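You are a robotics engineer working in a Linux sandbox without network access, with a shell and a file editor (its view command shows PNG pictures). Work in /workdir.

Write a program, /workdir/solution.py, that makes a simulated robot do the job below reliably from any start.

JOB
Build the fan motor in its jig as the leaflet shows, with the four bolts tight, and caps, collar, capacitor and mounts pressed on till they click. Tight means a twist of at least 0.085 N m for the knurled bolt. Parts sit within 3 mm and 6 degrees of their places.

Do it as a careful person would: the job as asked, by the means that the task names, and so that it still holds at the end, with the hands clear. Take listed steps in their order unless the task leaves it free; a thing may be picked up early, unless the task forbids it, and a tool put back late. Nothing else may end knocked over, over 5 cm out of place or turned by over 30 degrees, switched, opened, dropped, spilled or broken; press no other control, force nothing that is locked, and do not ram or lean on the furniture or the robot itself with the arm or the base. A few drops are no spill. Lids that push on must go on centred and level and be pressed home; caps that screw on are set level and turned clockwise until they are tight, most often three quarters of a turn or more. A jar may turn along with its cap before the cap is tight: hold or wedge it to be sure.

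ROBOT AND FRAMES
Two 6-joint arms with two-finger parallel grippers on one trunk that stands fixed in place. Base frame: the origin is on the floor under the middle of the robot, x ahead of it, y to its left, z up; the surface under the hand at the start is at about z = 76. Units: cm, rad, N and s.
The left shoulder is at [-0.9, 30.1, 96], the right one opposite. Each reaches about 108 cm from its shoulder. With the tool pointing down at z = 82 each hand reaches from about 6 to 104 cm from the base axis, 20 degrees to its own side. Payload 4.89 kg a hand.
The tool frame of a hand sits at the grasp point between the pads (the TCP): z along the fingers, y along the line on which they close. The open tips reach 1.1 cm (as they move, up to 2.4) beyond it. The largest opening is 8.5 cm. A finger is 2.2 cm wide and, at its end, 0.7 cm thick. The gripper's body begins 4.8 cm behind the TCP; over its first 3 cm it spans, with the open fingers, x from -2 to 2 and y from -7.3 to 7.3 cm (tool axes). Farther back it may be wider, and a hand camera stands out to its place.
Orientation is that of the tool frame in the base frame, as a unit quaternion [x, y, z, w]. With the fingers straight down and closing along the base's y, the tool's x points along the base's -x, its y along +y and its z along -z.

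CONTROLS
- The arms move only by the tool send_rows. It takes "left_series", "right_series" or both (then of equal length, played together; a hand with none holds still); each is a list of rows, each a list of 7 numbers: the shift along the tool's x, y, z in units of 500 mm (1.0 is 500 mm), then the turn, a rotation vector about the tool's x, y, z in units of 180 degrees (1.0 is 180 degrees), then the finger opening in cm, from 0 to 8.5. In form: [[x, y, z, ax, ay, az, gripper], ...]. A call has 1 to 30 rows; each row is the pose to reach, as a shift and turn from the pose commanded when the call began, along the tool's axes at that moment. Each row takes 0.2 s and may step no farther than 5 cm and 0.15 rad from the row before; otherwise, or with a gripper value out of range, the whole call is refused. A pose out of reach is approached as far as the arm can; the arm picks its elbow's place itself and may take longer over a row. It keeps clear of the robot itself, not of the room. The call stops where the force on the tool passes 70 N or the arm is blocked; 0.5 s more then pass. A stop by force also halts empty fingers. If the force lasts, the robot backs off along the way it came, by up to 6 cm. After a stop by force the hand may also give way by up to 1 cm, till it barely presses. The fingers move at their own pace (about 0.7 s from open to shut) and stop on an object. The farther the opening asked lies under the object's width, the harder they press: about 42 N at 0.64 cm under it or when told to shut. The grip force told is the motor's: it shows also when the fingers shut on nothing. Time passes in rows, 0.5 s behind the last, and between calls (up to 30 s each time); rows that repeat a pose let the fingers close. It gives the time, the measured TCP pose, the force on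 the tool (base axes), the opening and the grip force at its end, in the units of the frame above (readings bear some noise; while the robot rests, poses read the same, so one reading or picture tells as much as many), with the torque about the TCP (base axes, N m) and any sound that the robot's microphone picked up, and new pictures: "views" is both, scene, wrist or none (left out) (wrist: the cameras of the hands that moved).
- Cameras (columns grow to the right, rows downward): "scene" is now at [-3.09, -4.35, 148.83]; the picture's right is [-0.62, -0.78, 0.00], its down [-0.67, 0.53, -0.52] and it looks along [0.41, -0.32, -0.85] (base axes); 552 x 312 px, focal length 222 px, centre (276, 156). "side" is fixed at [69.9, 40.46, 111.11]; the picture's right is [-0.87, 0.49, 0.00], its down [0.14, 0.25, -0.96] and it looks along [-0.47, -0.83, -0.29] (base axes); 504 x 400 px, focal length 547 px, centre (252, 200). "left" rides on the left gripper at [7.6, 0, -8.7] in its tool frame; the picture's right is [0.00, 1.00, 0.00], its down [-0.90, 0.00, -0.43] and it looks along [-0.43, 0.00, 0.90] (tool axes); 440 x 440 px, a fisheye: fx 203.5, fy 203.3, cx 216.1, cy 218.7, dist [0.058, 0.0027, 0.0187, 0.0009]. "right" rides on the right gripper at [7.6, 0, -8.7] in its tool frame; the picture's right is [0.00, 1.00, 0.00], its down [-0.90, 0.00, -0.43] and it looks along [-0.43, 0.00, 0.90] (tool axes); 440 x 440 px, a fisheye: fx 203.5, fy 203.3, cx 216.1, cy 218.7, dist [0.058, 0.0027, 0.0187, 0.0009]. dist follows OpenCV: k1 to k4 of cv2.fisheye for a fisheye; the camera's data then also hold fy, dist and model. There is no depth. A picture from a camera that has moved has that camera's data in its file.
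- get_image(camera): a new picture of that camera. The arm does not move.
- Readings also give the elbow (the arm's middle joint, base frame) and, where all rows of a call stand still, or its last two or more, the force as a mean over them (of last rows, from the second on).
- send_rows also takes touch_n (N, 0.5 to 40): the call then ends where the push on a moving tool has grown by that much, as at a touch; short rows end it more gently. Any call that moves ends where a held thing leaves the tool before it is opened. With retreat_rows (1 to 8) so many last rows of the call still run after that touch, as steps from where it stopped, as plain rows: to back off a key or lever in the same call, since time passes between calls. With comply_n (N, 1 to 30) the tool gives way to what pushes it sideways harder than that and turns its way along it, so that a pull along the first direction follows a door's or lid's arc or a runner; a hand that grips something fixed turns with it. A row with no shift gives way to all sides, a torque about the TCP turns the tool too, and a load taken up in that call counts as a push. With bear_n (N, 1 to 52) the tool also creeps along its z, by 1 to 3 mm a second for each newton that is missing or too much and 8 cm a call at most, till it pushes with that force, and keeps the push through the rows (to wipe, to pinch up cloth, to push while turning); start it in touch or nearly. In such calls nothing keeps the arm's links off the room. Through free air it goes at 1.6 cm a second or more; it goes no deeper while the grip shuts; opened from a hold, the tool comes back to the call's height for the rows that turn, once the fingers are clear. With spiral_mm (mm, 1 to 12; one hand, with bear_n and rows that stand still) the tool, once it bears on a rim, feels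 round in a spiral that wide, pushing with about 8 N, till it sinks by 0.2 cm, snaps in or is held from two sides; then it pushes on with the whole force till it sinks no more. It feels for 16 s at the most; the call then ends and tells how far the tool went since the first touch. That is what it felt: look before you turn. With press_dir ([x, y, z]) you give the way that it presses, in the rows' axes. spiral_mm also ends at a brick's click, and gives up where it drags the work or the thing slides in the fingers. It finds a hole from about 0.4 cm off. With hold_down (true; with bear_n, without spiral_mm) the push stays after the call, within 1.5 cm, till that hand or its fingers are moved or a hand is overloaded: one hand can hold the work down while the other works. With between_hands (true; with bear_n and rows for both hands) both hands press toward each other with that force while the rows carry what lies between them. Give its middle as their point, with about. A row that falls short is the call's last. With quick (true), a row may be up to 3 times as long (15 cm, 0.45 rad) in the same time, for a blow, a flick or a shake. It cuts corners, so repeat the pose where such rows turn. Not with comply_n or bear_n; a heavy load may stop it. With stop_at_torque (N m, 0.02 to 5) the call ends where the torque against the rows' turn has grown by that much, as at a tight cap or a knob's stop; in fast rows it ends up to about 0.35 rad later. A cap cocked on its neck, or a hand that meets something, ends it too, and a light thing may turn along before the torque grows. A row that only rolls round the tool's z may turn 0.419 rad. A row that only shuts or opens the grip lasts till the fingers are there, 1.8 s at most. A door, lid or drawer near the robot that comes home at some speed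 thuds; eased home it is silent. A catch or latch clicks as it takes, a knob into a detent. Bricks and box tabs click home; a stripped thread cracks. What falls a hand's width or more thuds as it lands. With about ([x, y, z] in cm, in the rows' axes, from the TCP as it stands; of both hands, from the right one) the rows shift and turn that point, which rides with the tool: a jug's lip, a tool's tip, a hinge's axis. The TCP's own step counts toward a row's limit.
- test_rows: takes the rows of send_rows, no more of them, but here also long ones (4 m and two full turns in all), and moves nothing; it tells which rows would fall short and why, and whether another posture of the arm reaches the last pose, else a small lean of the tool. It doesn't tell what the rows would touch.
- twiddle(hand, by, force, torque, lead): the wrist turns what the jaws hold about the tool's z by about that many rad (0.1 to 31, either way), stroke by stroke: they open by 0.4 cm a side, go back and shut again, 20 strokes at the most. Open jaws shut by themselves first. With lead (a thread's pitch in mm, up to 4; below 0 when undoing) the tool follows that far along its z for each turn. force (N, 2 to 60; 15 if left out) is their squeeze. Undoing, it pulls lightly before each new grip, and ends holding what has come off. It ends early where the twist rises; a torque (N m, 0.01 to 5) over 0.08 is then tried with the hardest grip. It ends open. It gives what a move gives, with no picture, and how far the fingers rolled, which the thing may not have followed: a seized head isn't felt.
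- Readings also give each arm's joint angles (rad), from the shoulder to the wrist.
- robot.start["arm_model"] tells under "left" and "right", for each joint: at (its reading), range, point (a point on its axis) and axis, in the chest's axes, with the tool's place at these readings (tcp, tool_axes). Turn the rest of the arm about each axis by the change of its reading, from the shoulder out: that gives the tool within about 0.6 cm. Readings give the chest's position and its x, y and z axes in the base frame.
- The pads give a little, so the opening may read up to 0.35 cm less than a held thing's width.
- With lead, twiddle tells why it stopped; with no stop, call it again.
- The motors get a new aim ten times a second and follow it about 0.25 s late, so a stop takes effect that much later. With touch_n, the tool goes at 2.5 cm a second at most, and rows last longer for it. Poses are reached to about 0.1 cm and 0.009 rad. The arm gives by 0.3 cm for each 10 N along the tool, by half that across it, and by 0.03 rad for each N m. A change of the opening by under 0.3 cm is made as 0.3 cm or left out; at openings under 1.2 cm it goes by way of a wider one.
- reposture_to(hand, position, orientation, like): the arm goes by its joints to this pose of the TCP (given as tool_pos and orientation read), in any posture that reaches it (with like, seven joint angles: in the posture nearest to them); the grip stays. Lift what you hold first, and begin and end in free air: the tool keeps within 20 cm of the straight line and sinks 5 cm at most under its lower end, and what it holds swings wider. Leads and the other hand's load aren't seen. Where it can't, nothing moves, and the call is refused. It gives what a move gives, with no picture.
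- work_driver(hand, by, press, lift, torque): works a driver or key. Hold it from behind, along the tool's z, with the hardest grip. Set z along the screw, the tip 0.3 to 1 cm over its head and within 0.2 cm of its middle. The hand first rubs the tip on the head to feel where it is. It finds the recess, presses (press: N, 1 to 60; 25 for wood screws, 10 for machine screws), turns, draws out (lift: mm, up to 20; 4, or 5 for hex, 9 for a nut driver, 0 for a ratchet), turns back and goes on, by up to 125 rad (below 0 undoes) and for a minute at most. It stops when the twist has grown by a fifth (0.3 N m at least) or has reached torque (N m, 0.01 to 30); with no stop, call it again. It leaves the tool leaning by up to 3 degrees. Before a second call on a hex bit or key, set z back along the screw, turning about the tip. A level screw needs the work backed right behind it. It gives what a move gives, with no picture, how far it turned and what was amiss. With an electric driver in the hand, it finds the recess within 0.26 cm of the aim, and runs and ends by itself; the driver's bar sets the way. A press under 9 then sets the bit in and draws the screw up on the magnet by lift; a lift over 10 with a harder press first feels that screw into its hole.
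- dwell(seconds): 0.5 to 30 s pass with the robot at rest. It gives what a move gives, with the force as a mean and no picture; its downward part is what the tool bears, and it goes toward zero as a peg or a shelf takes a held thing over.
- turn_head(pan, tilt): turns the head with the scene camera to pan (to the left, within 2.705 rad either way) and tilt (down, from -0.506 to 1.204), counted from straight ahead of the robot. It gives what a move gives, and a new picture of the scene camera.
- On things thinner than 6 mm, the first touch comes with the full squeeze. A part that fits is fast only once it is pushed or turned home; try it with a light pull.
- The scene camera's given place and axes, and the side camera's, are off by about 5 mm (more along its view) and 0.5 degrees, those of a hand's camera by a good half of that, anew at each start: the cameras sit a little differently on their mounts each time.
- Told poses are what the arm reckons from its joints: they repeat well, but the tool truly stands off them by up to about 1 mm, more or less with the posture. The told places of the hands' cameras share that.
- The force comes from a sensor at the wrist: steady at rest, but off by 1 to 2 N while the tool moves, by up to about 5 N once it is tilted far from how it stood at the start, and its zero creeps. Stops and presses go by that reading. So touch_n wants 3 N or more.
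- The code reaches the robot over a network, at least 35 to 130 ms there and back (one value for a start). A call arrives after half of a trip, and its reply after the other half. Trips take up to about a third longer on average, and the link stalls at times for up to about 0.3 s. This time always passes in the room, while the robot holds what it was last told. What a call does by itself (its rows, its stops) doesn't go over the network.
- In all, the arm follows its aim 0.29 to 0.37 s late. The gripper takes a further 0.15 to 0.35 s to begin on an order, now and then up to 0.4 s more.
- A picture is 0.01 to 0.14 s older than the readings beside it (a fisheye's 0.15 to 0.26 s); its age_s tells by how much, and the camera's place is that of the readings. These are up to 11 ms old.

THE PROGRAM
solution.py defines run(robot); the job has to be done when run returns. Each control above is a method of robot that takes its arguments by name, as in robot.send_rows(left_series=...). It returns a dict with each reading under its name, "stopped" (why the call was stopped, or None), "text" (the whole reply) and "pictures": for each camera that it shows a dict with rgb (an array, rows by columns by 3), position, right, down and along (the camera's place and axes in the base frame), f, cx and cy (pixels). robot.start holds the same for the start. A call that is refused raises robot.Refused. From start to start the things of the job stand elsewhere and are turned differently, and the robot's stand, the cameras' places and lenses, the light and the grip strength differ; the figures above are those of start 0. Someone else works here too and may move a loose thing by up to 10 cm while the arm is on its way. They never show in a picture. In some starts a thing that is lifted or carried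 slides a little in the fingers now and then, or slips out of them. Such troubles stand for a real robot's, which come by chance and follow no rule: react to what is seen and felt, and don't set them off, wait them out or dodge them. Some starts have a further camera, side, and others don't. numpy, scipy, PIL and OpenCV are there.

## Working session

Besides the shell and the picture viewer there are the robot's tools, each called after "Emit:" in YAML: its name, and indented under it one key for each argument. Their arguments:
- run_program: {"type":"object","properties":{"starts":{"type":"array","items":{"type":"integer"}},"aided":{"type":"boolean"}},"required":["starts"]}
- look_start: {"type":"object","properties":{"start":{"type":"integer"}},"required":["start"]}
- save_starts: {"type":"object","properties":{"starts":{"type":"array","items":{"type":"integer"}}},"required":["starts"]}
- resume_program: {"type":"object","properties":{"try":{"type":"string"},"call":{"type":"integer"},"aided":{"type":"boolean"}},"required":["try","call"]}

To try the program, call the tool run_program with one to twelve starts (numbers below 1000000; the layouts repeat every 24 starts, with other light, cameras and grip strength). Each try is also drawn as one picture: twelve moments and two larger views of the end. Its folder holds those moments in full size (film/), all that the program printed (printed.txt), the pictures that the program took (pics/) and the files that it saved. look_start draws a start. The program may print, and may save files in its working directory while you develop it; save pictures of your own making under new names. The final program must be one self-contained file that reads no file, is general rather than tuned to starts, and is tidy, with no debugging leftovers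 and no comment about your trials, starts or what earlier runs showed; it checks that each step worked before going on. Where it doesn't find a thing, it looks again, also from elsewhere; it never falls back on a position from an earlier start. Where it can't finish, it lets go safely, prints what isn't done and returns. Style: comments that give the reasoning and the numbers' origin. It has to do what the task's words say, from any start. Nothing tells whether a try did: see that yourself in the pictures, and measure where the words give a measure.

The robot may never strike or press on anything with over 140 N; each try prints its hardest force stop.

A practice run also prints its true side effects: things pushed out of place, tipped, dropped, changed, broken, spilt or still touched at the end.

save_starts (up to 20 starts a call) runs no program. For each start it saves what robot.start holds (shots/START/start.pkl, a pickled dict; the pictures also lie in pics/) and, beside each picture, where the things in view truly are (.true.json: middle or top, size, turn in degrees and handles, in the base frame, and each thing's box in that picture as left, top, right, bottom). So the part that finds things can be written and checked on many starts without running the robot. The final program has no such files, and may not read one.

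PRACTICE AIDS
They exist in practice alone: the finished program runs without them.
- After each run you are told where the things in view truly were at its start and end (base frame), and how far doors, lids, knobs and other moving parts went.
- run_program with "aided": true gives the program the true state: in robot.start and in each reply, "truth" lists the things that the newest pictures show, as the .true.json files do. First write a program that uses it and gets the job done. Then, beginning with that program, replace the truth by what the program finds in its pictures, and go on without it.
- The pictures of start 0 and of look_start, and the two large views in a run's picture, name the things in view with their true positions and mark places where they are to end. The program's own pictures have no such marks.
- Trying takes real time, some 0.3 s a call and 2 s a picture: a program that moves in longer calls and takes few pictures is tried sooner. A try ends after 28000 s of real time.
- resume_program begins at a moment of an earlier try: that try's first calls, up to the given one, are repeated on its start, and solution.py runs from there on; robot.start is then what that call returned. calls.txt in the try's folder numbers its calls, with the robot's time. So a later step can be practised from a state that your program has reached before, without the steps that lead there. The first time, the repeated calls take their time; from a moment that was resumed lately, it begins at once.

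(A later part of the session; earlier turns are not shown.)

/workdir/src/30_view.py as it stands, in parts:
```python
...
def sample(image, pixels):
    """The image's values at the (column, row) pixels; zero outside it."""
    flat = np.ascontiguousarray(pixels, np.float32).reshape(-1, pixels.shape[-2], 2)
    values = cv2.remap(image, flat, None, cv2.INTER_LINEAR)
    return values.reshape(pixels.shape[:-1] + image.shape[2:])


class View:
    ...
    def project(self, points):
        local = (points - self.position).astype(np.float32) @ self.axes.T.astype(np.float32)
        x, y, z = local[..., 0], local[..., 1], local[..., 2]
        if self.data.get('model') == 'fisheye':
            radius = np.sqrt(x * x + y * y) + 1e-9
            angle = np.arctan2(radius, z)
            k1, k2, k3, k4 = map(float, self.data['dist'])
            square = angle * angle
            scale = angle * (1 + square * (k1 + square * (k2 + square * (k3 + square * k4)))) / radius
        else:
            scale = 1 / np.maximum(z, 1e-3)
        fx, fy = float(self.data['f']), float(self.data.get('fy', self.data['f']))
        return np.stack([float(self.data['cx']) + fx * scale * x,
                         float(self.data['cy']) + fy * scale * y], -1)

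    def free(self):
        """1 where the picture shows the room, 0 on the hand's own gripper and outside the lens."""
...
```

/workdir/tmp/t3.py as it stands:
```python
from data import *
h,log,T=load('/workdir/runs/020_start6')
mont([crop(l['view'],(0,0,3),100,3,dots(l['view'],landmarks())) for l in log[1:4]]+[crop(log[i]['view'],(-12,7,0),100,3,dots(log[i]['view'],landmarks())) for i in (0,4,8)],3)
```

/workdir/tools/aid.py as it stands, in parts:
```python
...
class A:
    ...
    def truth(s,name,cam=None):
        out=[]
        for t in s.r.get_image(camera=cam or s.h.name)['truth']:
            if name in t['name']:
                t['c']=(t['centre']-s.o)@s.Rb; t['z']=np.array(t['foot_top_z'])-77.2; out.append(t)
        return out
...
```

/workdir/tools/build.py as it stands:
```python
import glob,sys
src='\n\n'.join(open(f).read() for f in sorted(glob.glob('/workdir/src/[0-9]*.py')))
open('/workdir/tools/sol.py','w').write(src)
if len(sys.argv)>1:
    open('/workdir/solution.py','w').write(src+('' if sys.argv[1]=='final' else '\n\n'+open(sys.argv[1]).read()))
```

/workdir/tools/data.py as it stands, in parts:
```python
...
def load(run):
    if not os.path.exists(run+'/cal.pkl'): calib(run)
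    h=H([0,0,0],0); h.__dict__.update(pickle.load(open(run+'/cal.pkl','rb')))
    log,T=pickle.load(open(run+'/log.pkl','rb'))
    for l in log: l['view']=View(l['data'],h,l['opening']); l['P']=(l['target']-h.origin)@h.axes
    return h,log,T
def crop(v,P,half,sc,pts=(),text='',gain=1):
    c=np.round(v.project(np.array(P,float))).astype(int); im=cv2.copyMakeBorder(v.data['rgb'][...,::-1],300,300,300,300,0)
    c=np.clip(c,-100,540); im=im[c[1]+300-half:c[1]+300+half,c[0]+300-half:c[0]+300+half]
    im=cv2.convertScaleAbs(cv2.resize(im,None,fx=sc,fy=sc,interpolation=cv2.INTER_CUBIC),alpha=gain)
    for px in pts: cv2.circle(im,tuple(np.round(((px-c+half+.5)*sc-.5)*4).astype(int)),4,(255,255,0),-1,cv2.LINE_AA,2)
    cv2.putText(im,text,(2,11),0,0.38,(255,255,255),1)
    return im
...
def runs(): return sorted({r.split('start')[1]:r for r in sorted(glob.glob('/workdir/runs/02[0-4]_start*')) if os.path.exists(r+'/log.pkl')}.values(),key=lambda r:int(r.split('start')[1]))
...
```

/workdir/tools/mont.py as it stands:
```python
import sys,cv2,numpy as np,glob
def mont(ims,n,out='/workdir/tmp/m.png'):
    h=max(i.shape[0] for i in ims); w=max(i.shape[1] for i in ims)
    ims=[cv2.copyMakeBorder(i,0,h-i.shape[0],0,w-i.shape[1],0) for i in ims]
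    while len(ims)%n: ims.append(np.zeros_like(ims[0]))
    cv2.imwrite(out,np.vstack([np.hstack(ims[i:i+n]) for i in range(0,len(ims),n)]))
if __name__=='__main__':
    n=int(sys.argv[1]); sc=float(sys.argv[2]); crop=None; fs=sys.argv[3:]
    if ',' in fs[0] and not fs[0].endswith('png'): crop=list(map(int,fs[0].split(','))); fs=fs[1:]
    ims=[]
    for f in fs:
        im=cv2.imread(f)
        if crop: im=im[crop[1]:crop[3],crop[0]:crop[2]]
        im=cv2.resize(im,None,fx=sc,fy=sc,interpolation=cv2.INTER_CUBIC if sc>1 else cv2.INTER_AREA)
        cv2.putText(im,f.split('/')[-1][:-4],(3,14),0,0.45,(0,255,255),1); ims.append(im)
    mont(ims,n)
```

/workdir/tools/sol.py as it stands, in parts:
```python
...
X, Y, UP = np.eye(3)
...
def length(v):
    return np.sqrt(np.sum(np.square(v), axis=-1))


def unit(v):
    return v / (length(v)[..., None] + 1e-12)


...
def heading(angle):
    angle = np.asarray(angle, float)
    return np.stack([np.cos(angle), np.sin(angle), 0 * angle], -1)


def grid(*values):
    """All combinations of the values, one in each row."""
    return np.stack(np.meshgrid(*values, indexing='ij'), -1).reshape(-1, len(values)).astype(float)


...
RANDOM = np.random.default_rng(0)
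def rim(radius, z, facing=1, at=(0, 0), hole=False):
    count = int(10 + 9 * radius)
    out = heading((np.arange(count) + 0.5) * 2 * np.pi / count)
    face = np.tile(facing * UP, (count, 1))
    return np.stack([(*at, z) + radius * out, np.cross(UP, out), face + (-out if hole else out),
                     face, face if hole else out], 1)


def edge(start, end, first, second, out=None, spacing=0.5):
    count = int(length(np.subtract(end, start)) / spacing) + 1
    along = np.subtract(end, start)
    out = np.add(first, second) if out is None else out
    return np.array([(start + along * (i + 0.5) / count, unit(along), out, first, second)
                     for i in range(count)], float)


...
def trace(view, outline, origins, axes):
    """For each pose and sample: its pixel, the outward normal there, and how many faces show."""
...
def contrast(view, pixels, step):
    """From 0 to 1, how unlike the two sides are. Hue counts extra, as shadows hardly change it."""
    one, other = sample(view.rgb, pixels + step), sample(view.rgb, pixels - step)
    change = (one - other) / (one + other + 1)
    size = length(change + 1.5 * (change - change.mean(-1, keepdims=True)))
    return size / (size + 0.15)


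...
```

View /workdir/tmp/m.png

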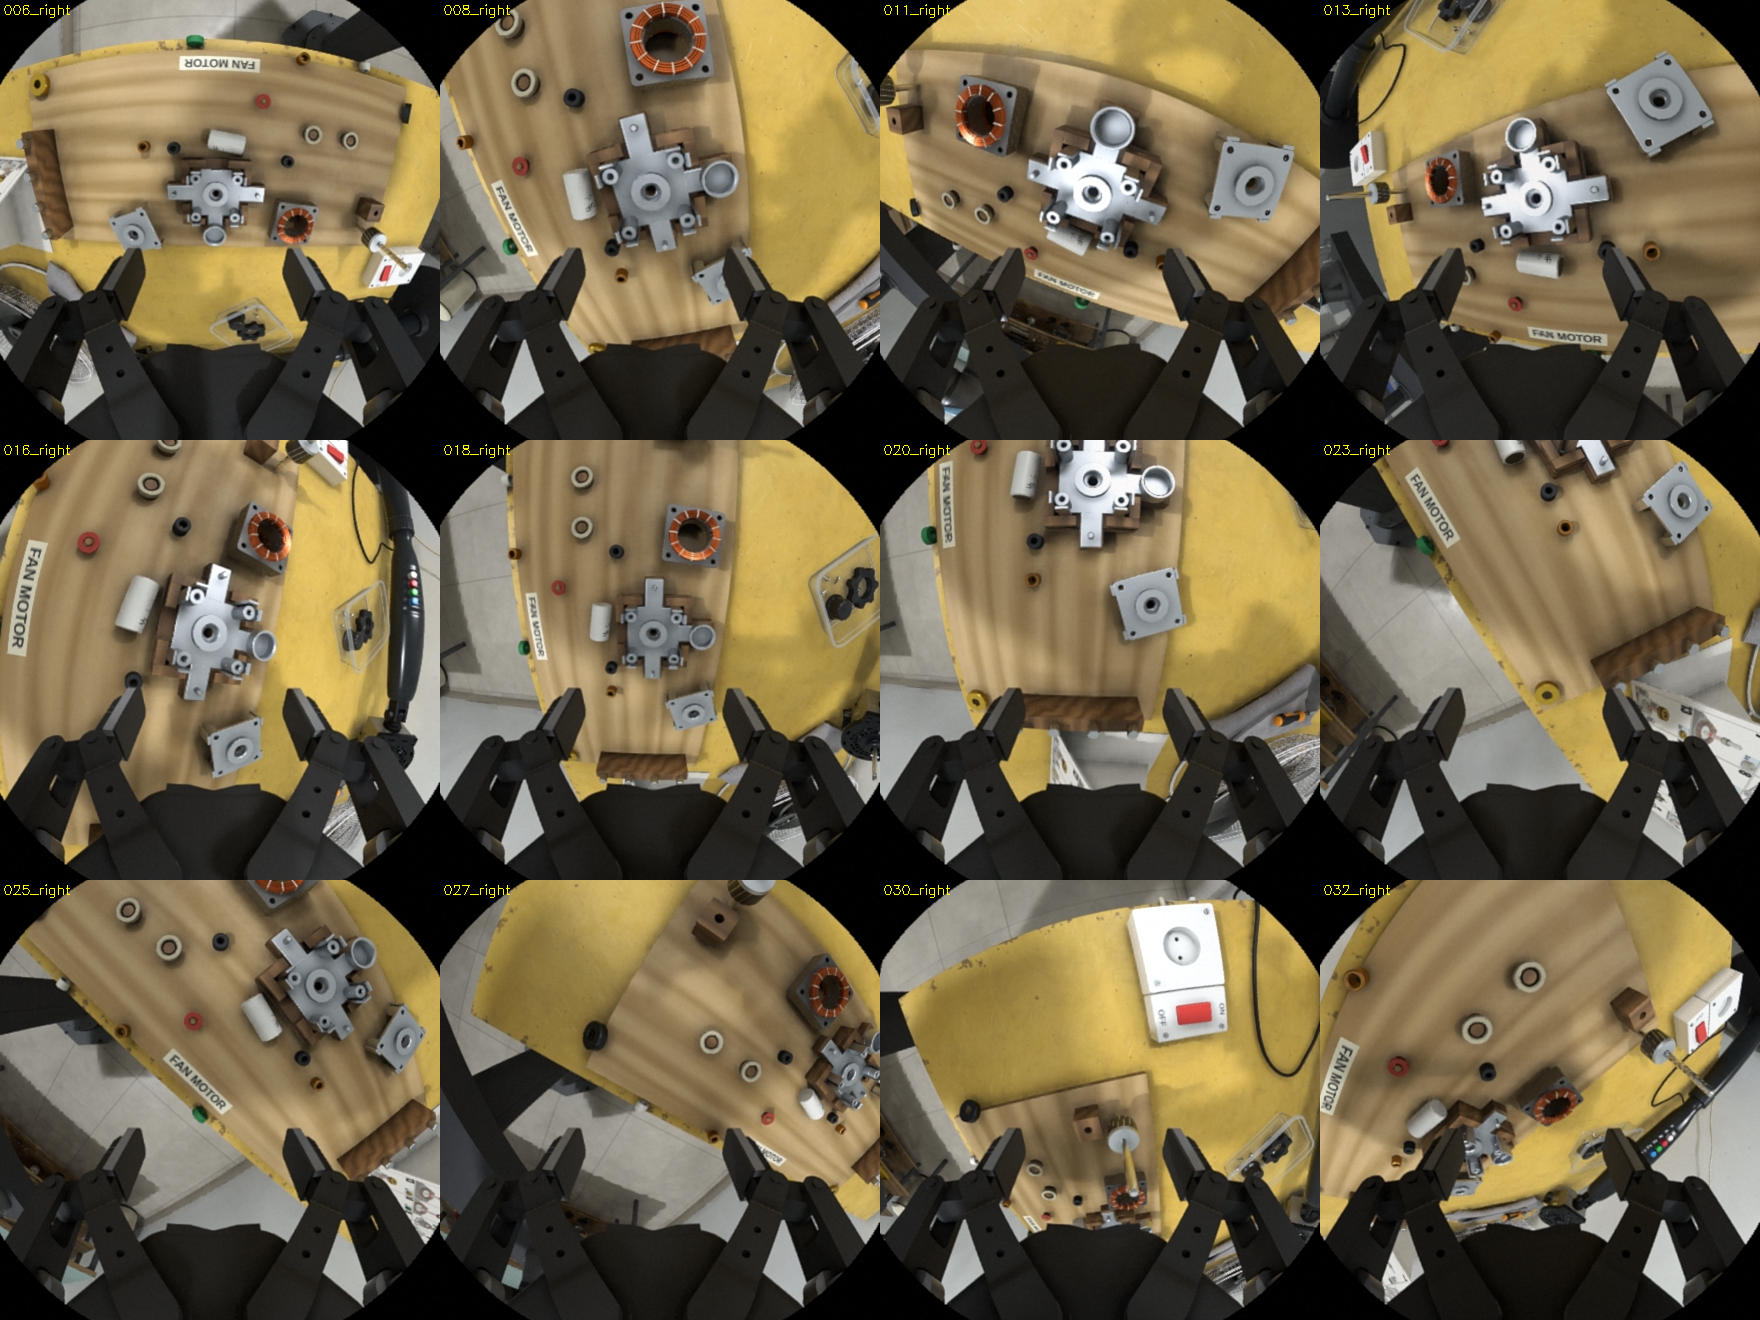

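```bash
cd /workdir && python3 - <<'EOF'
p='/workdir/src/30_view.py'; s=open(p).read()
s=s.replace("(points - self.position).astype(np.float32) @ self.axes.T.astype(np.float32)","(points - self.position) @ self.axes.T")
open(p,'w').write(s)
EOF
python3 tools/build.py; python3 tools/data.py; cat > py <<'EOF'
#!/bin/bash
PYTHONPATH=/workdir/tools:$PYTHONPATH OMP_NUM_THREADS=1 OPENBLAS_NUM_THREADS=1 exec python3 "$@"
EOF
chmod +x py; ./py tmp/t3.py
```

```text
0 0.37 [0.37 0.33 0.33 0.35 0.38 0.38] err 0.38 dz -0.01 [-0.01  -0.027] yaw 0.001 [ 0.293  0.081 -0.082  0.001 -0.001  0.001] [ 0.001 -0.003  0.01 ] 2s
1 0.36 [0.36 0.34 0.34 0.36 0.32 0.36] err 0.38 dz -0.04 [-0.028  0.012] yaw 0.002 [ 0.371  0.18  -0.068 -0.    -0.003  0.   ] [-0.002 -0.014  0.029] 2s
6 0.36 [0.36 0.33 0.35 0.32 0.33 0.35] err 0.38 dz 0.03 [ 0.048 -0.028] yaw -0.002 [ 0.196  0.287  0.17  -0.001 -0.005 -0.   ] [-0.     0.015 -0.021] 3s
21 0.35 [0.35 0.3  0.33 0.31 0.31 0.36] err 0.38 dz -0.00 [-0.008 -0.067] yaw 0.000 [-0.045 -0.102 -0.108  0.001  0.001  0.002] [ 0.001 -0.002  0.005] 3s
```

View /workdir/tmp/m.png

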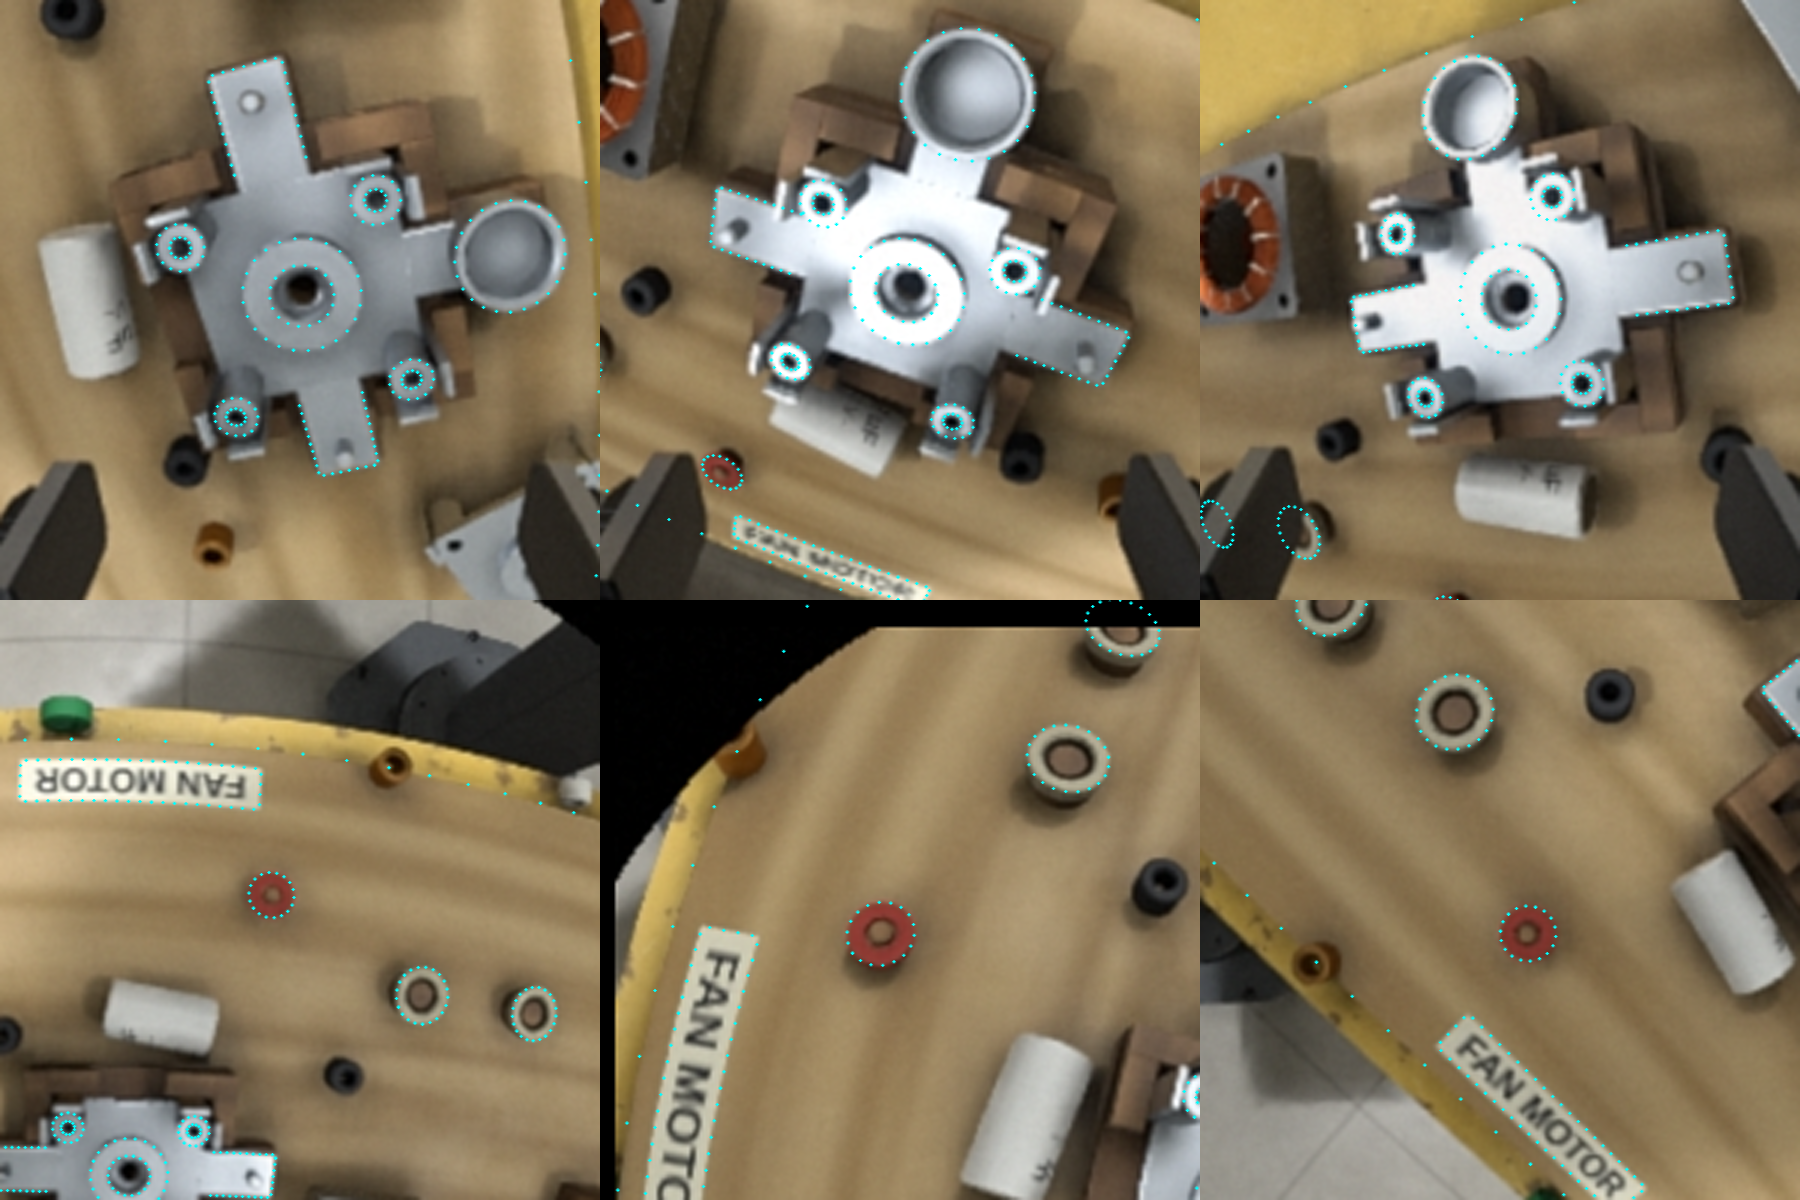

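```bash
cd /workdir && cat > tmp/t4.py <<'EOF'
from data import *
ims=[]
for r in runs():
    h,log,T=load(r)
    ims+=[crop(l['view'],l['P'],75,1.4,text=r.split('start')[1]) for l in log if l['tag'] in ('stator','rotor','front bracket')]
mont(ims,9); a=cv2.imread('tmp/m.png'); ims=[]
for r in runs():
    h,log,T=load(r)
    ims+=[crop(l['view'],l['P']+(2*UP if 'bolt' in l['tag'] else 0),35,1.5,text=r.split('start')[1]) for l in sorted(log,key=lambda l:l['tag']) if l['tag'] not in ('stator','rotor','front bracket','jig','survey')]
mont(ims,18); cv2.imwrite('tmp/m.png',np.vstack([a,cv2.imread('tmp/m.png')]))
EOF
./py tmp/t4.py
```

```text
(no output)
```

View /workdir/tmp/m.png

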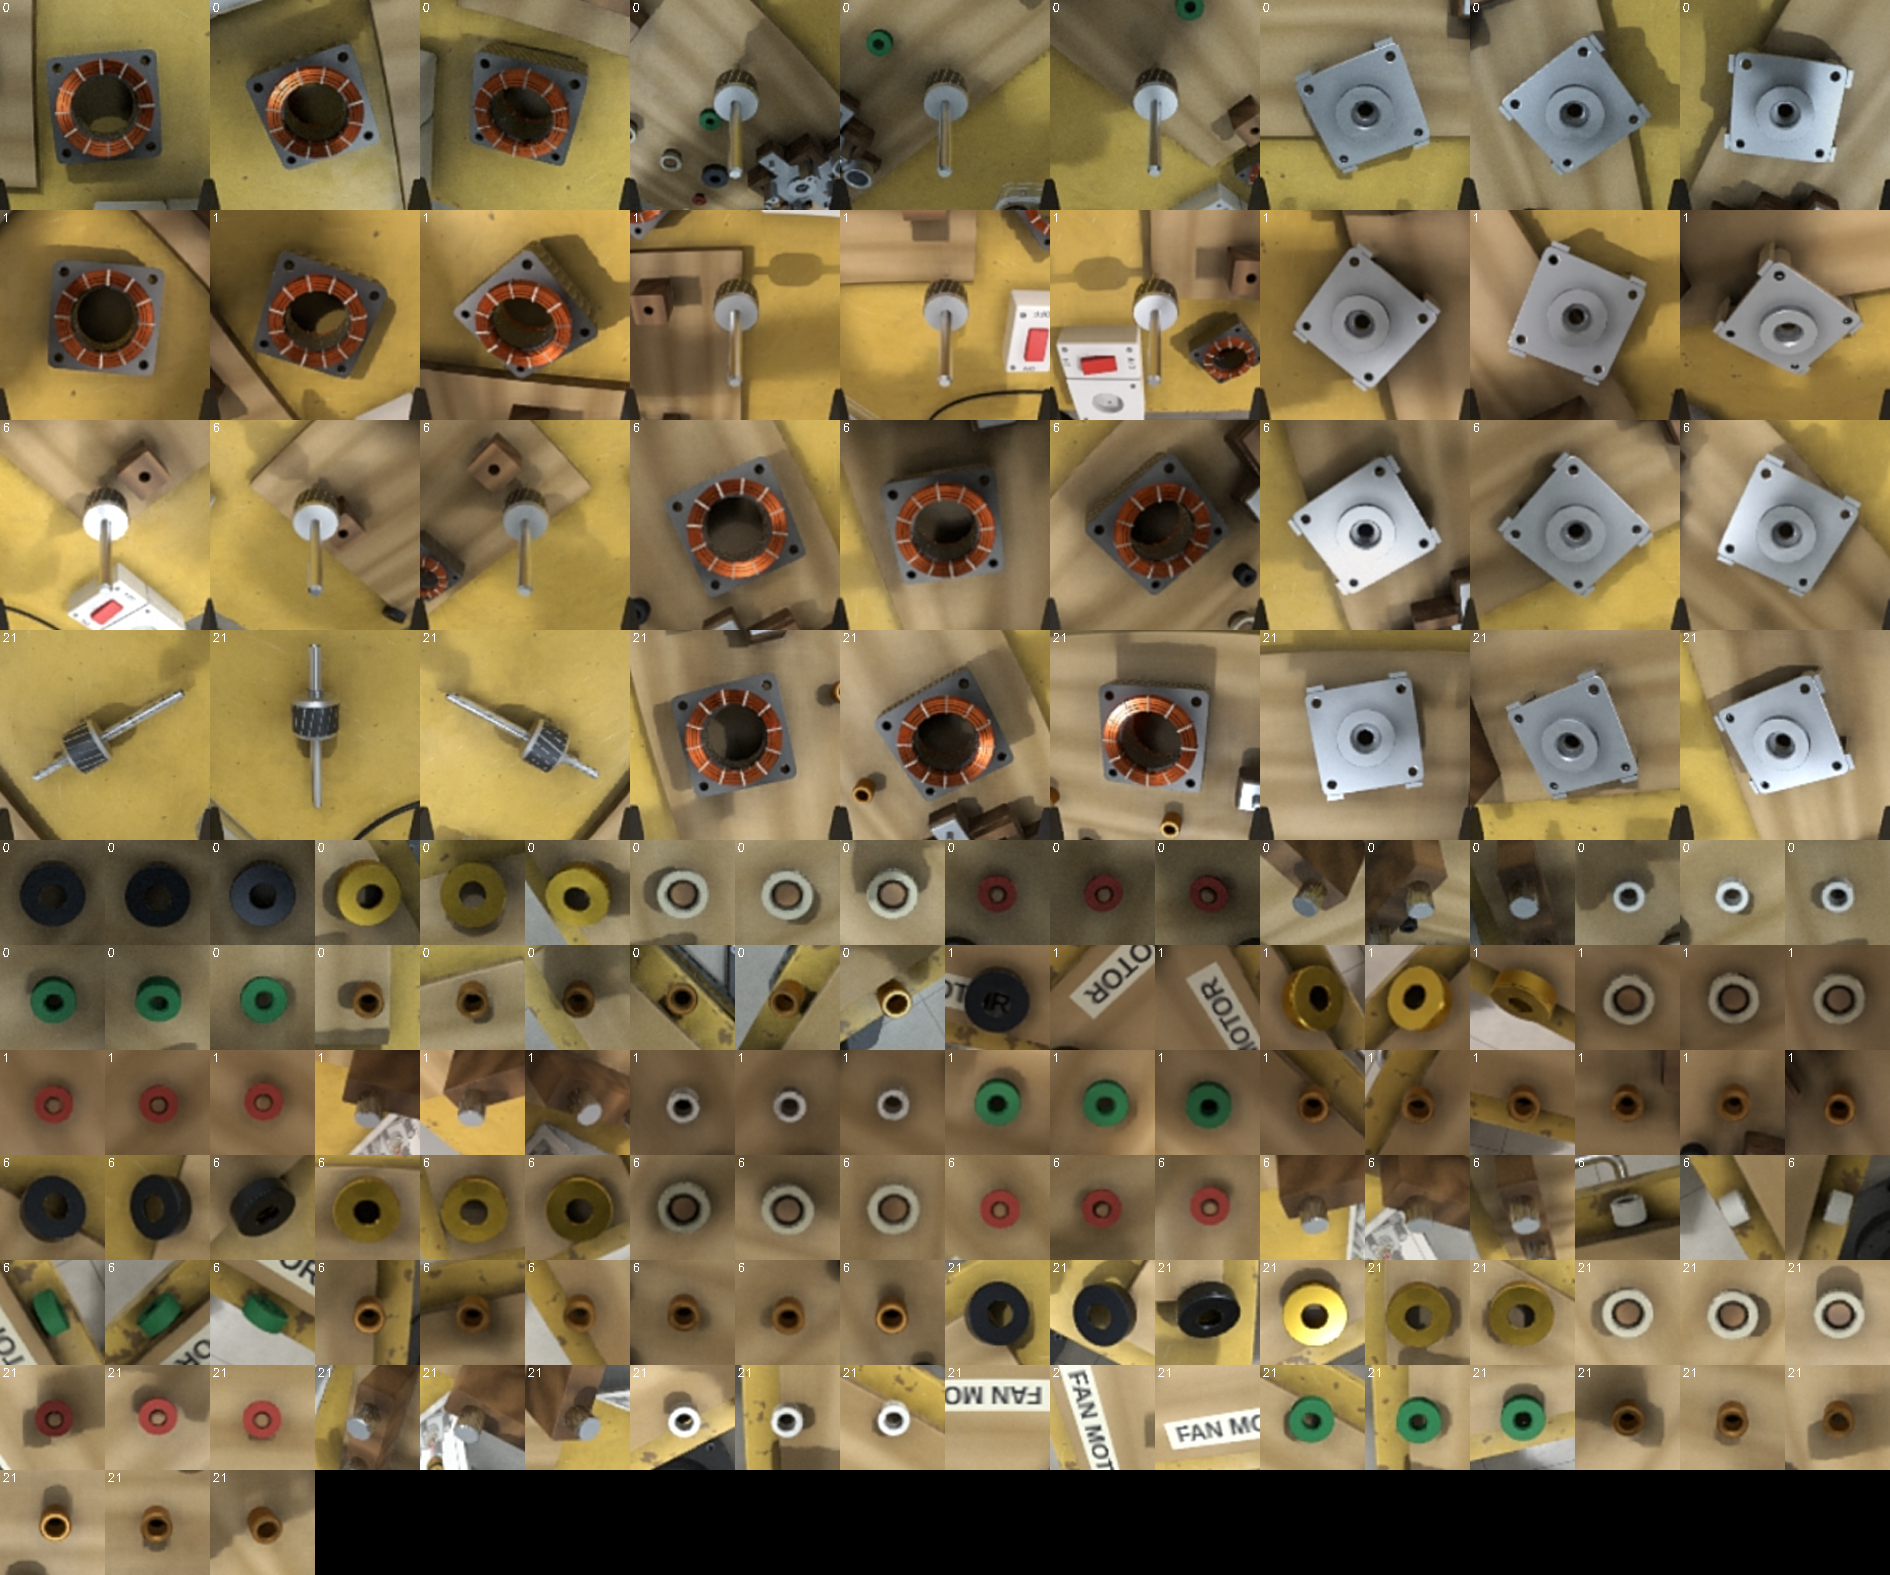

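```bash
cd /workdir && cat > tmp/t5.py <<'EOF'
from data import *
from scipy.ndimage import maximum_filter
D=[load(r) for r in runs()]
def peaks(M,a,b,n=5):
    i=np.argwhere((M==maximum_filter(M,(5,7)))); i=sorted(i,key=lambda k:-M[tuple(k)])[:n]
    return ' '.join('(%.2f z%.2f:%.2f)'%(a[p],b[q],M[p,q]) for p,q in i)
def acc(items,base,a,zs,mode):
    M=np.zeros((len(a),len(zs))); W=M+1e-9
    for v,c in items:
        for i,r in enumerate(a):
            o=base.copy()
            if mode is None: o[:,0,:2]*=r
            else: o[:,0]+=r*mode
            px,n,f=trace(v,o,c+zs[:,None]*UP,np.tile(np.eye(3),(len(zs),1,1))); w=sample(v.free(),px)
            M[i]+=(contrast(v,px,.8*n)*w).sum(1); W[i]+=w.sum(1)
    return M/W
for name,rm in (('sleeve',1),('felt',1.4),('bearing cap',1.8),('spacer',1),('washer',1.1),('collar',1.3),('stator',3),('rotor',1.9),('front',1.9),('bolt',.9),('mount',1)):
    items=[];hh=0
    for h,log,T in D:
        for t in T:
            if name in t['name'] and t['tilt']==0:
                c=(t['centre']-h.origin)@h.axes; c[2]=t['foot_top_z'][0]-77.2; hh=t['size'][2]
                items+=[(l['view'],c) for l in log if length(l['view'].position-c-hh*UP)<21]
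    if items:
        a=np.arange(.2,rm,.03); zs=np.arange(max(0,hh-(9.8 if name=='rotor' else 1.6)),hh+.3,.06); print(name,len(items),peaks(acc(items[:30],rim(1,0,hole=True),a,zs,None),a,zs))
def fix(name,p,q,d,a,zs):
    m=(np.array(p)+q)/2+d*a.mean(); items=[(l['view'],np.zeros(3)) for h,log,T in D for l in log if length(l['view'].position-m)<27][:40]
    print(name,len(items),peaks(acc(items,edge(np.array(p,float),q,UP,UP,d+UP),a,zs,d),a,zs,3))
ar=lambda a,b:np.arange(a,b,.06)
fix('rack y',(-9,0,0),(6,0,0),Y,ar(-27.5,-23.5),ar(3,6)); fix('rack x',(0,-26,0),(0,-25,0),X,ar(-11.5,-8.5),ar(3,6))
fix('stand y',(1,0,0),(3,0,0),Y,ar(22.5,27.5),ar(2,5)); fix('jig x',(0,2,0),(0,4,0),X,ar(-5,-3.4),ar(1,4)); fix('jig y',(2,0,0),(4,0,0),Y,ar(3.4,5),ar(1,4))
fix('tab x',(0,2.1,0),(0,2.8,0),X,np.arange(2.9,3.8,.03),ar(4.2,5.5))
fix('socket y',(12,0,0),(18,0,0),Y,ar(30,34),ar(0,4)); fix('socket x',(0,34,0),(0,44,0),X,ar(9,13),ar(0,4)); fix('socket x2',(0,34,0),(0,44,0),X,ar(17,21),ar(0,4)); fix('socket y2',(12,0,0),(18,0,0),Y,ar(42,50),ar(0,4))
fix('table x',(0,-20,0),(0,20,0),X,ar(-21.5,-19),ar(-2,0)); fix('table y',(-10,0,0),(8,0,0),Y,ar(45,52),ar(-2,0))
for name,c,a,zs in (('stand hole',(2,25,0),np.arange(.2,.9,.03),ar(2,5)),('peg',(-8.5,12.5,0),np.arange(.3,.75,.03),ar(1,2.5)),('boss',(0,0,0),np.arange(.3,1.9,.02),ar(1.8,3)),('post',(2.45,2.45,0),np.arange(.1,.8,.02),ar(3.6,4.6)),('cup',(5.8,0,0),np.arange(1,1.8,.02),ar(2.6,3.6))):
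    print(name,peaks(acc([(l['view'],np.array(c)) for h,log,T in D for l in log if length(l['view'].position-c)<23][:40],rim(1,0,hole=True),a,zs,None),a,zs,3))
EOF
./py tmp/t5.py
```

```text
sleeve 120 (0.41 z1.32:0.82) (0.20 z0.78:0.69) (0.74 z0.30:0.67) (0.77 z1.32:0.66) (0.80 z0.78:0.61)
felt 134 (0.77 z0.54:0.82) (0.62 z0.36:0.73) (1.25 z0.60:0.66)
bearing cap 70 (0.65 z1.08:0.71) (1.61 z1.02:0.68) (0.26 z0.60:0.49) (1.25 z0.00:0.38) (1.10 z0.06:0.37)
spacer 43 (0.41 z1.02:0.80) (0.77 z1.02:0.69) (0.26 z0.48:0.64) (0.77 z0.18:0.50)
washer 63 (0.35 z0.30:0.74) (0.95 z0.18:0.67)
collar 34 (0.38 z0.84:0.76) (1.10 z0.84:0.71)
stator 35 (2.72 z3.06:0.71) (1.85 z3.30:0.71) (2.33 z2.04:0.57) (2.21 z2.10:0.57) (2.30 z3.66:0.51)
rotor 47 (0.41 z12.56:0.67) (0.32 z12.74:0.66) (1.58 z6.20:0.63) (1.70 z5.90:0.62) (1.70 z3.92:0.54)
front 25 (0.41 z2.58:0.74) (0.80 z3.06:0.65) (1.64 z3.12:0.43) (1.28 z1.68:0.35) (1.73 z2.76:0.33)
bolt 133 (0.65 z6.12:0.66) (0.62 z5.10:0.43) (0.65 z4.68:0.43) (0.41 z5.34:0.40) (0.38 z4.50:0.39)
rack y 40 (-26.48 z4.74:0.54) (-24.44 z4.74:0.45) (-25.04 z5.94:0.39)
rack x 40 (-9.70 z4.74:0.55) (-8.80 z5.94:0.51) (-8.80 z4.80:0.39)
stand y 40 (26.52 z3.26:0.54) (23.52 z3.26:0.52) (25.32 z3.26:0.43)
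jig x 40 (-4.40 z2.44:0.53) (-3.44 z2.50:0.51) (-4.40 z1.78:0.50)
jig y 40 (3.52 z2.50:0.51) (4.42 z2.44:0.50) (3.40 z3.46:0.45)
tab x 40 (3.44 z4.80:0.74) (3.02 z4.26:0.66) (3.20 z4.50:0.63)
socket y 19 (32.70 z1.92:0.65) (32.22 z0.06:0.50) (33.24 z3.72:0.40)
socket x 14 (10.80 z2.04:0.56) (10.44 z0.00:0.47) (10.02 z0.78:0.39)
socket x2 9 (19.22 z2.04:0.70) (19.58 z3.78:0.41) (18.02 z3.78:0.39)
socket y2 8 (46.20 z2.10:0.71) (46.86 z1.32:0.60) (45.84 z3.00:0.49)
table x 40 (-20.48 z-1.34:0.69) (-19.04 z-0.92:0.36) (-19.04 z-1.88:0.30)
table y 13 (48.00 z-1.28:0.67) (51.72 z-0.50:0.16) (49.32 z-0.56:0.15)
stand hole (0.20 z2.96:0.42) (0.32 z2.84:0.42) (0.89 z3.38:0.31)
peg (0.75 z1.36:0.80)
boss (0.40 z2.10:0.77) (0.80 z2.58:0.66) (1.64 z2.64:0.53)
post (0.20 z4.20:0.82) (0.60 z4.26:0.64) (0.76 z4.44:0.50)
cup (1.58 z3.26:0.71) (1.32 z3.02:0.61) (1.78 z2.60:0.45)
```

```bash
cd /workdir && cat > tmp/t6.py <<'EOF'
from data import *
D=[load(r) for r in runs()]
S={}
def tone(v):
    px=v.project(grid(np.arange(-17,9),np.arange(-23,29),(0,))); ok=sample(v.free(),px)>.99
    wood=np.median(sample(v.rgb,px)[ok],0)-12 if ok.sum()>100 else None
    if wood is None: return None
    c=np.log((v.rgb-12)*(np.array([150,126,88])/wood)+12).astype(np.float32)
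    return np.stack([c[...,0]-c[...,1],c[...,1]-c[...,2],c.mean(-1)-4.88],-1)
def ring(r,z): return rim(r,z)[:,0]
spec={'sleeve':[ring(.6,1.4)],'felt':[ring(1.0,.6)],'black':[ring(1.15,1)],'brass':[ring(1.15,1)],'spacer':[ring(.6,1)],'washer':[ring(.7,.2)],'collar':[ring(.75,.9)],'stator':[ring(2.3,3.4),grid((-2.9,2.9),(-1.8,1.8),(2.7,))],'rotor':[ring(1.1,6.15)],'front':[ring(2.3,2.5)],'bolt':[ring(.3,6.1)],'mount':[ring(.6,1.2)]}
for h,log,T in D:
    for l in log:
        v=l['view']; t3=tone(v)
        if t3 is None: continue
        def add(k,P):
            px=v.project(P); ok=(sample(v.free(),px)>.99)&(length(P-v.position)<30); S.setdefault(k,[]).append(sample(t3,px)[ok])
        for t in l['truth']:
            for k,rs in spec.items():
                if k in t['name'] and t['tilt']==0:
                    c=(t['centre']-h.origin)@h.axes; c[2]=t['foot_top_z'][0]-77.2; d=v.position-c
                    if unit(d)[2]<0.7: continue
                    for i,P in enumerate(rs): add(k+str(i),P+c)
                    if unit(d)[2]<.92 and k in('sleeve','black','brass','spacer','collar','rotor'): add(k+'side',c+heading(np.arctan2(d[1],d[0])+np.linspace(-.8,.8,8))*t['size'][0]/2+UP*(t['size'][2]/2 if k!='rotor' else 4.85))
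        add('wood',RANDOM.uniform((-15,-22,0),(-6,28,0),(40,3))); add('yellow',RANDOM.uniform((12,-22,-1.2),(20,28,-1.2),(30,3)));add('yellow',RANDOM.uniform((-19,33,-1.2),(-3,46,-1.2),(30,3)))
        add('brown',np.vstack([ring(1.1,3.25)+(2,25,0),grid((-4,4),(-3,3),(2.5,)),grid((-6,-1.5,3),(-25.5,),(4.7,))])); add('label',grid((-17.3,-16.1),(-4.7,4.7),(0,)))
        if v.position[0]<-10: add('floor',RANDOM.uniform((-30,-22,-1.2),(-23,28,-1.2),(30,3)))
ims=[]
for k,v in sorted(S.items()):
    v=np.vstack(v); q=np.percentile(v,[5,50,95],axis=0); print(k.ljust(12),len(v),*[q[:,i].round(2) for i in range(3)])
    im=np.zeros((200,400,3),np.uint8)
    for k2,col in (('wood',(90,90,90)),('yellow',(0,90,90)),('brown',(0,40,110)),(k,(255,255,255))):
        w=np.vstack(S[k2]); w=w[RANDOM.permutation(len(w))[:1500]]
        y=np.clip(160-w[:,1]*110,0,199).astype(int); im[y,np.clip(90+w[:,0]*110,0,199).astype(int)]=col; im[y,np.clip(330+w[:,2]*60,200,399).astype(int)]=col
    cv2.putText(im,k,(2,12),0,.45,(0,255,255)); im[-1]=im[:,-1]=128; ims.append(im)
mont(ims,4)
EOF
./py tmp/t6.py
```

```text
black0       726 [-0.08 -0.05 -0.  ] [-0.08 -0.04  0.01] [-1.4  -0.88 -0.3 ]
blackside    200 [0.04 0.16 0.25] [0.14 0.35 0.48] [-1.84 -1.45 -0.86]
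bolt0        1057 [-0.03 -0.01  0.03] [-0.01  0.02  0.08] [0.02 0.23 0.54]
brass0       528 [0.03 0.19 0.25] [0.18 0.93 1.01] [-0.74 -0.16  0.49]
brassside    127 [0.27 0.35 0.4 ] [0.66 1.08 1.45] [-1.25 -0.85 -0.42]
brown        1522 [0.07 0.23 0.28] [0.1  0.29 0.36] [-0.74 -0.27  0.13]
collar0      791 [-0.78 -0.69 -0.58] [0.38 0.43 0.49] [-0.7  -0.44 -0.17]
collarside   232 [-0.68 -0.47 -0.15] [0.43 0.52 0.63] [-1.52 -1.23 -0.56]
felt0        3065 [0.03 0.05 0.11] [0.13 0.17 0.21] [0.04 0.27 0.55]
floor        1011 [-0.    0.03  0.08] [0.03 0.07 0.15] [-1.27  0.13  0.6 ]
front0       763 [-0.04 -0.    0.02] [-0.01  0.02  0.05] [-0.04  0.14  0.47]
label        353 [-0.01  0.03  0.08] [0.03 0.13 0.19] [-0.65  0.42  0.63]
rotor0       491 [-0.04  0.    0.11] [-0.03  0.04  0.23] [-0.03  0.42  0.76]
rotorside    228 [0.1  0.16 0.21] [0.24 0.35 0.6 ] [-1.17 -0.81 -0.34]
sleeve0      2082 [0.21 0.3  0.35] [0.4  0.55 0.69] [-0.66 -0.31  0.23]
sleeveside   779 [0.35 0.47 0.53] [0.59 0.9  1.2 ] [-1.25 -0.94 -0.55]
spacer0      663 [-0.01  0.03  0.09] [0.03 0.07 0.13] [0.29 0.5  0.79]
spacerside   226 [0.05 0.1  0.16] [0.12 0.18 0.29] [-0.58 -0.36 -0.04]
stator0      1280 [0.26 0.67 0.82] [0.21 0.57 0.8 ] [-1.14 -0.59  0.19]
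stator1      175 [-0.    0.04  0.23] [0.03 0.09 0.55] [-0.68 -0.33  0.16]
washer0      1165 [0.71 0.79 0.86] [0.11 0.15 0.2 ] [-0.82 -0.45 -0.26]
wood         3575 [0.07 0.17 0.22] [0.17 0.33 0.39] [-0.52  0.02  0.35]
yellow       1632 [0.13 0.17 0.23] [0.49 0.64 0.71] [-0.23  0.11  0.48]
```

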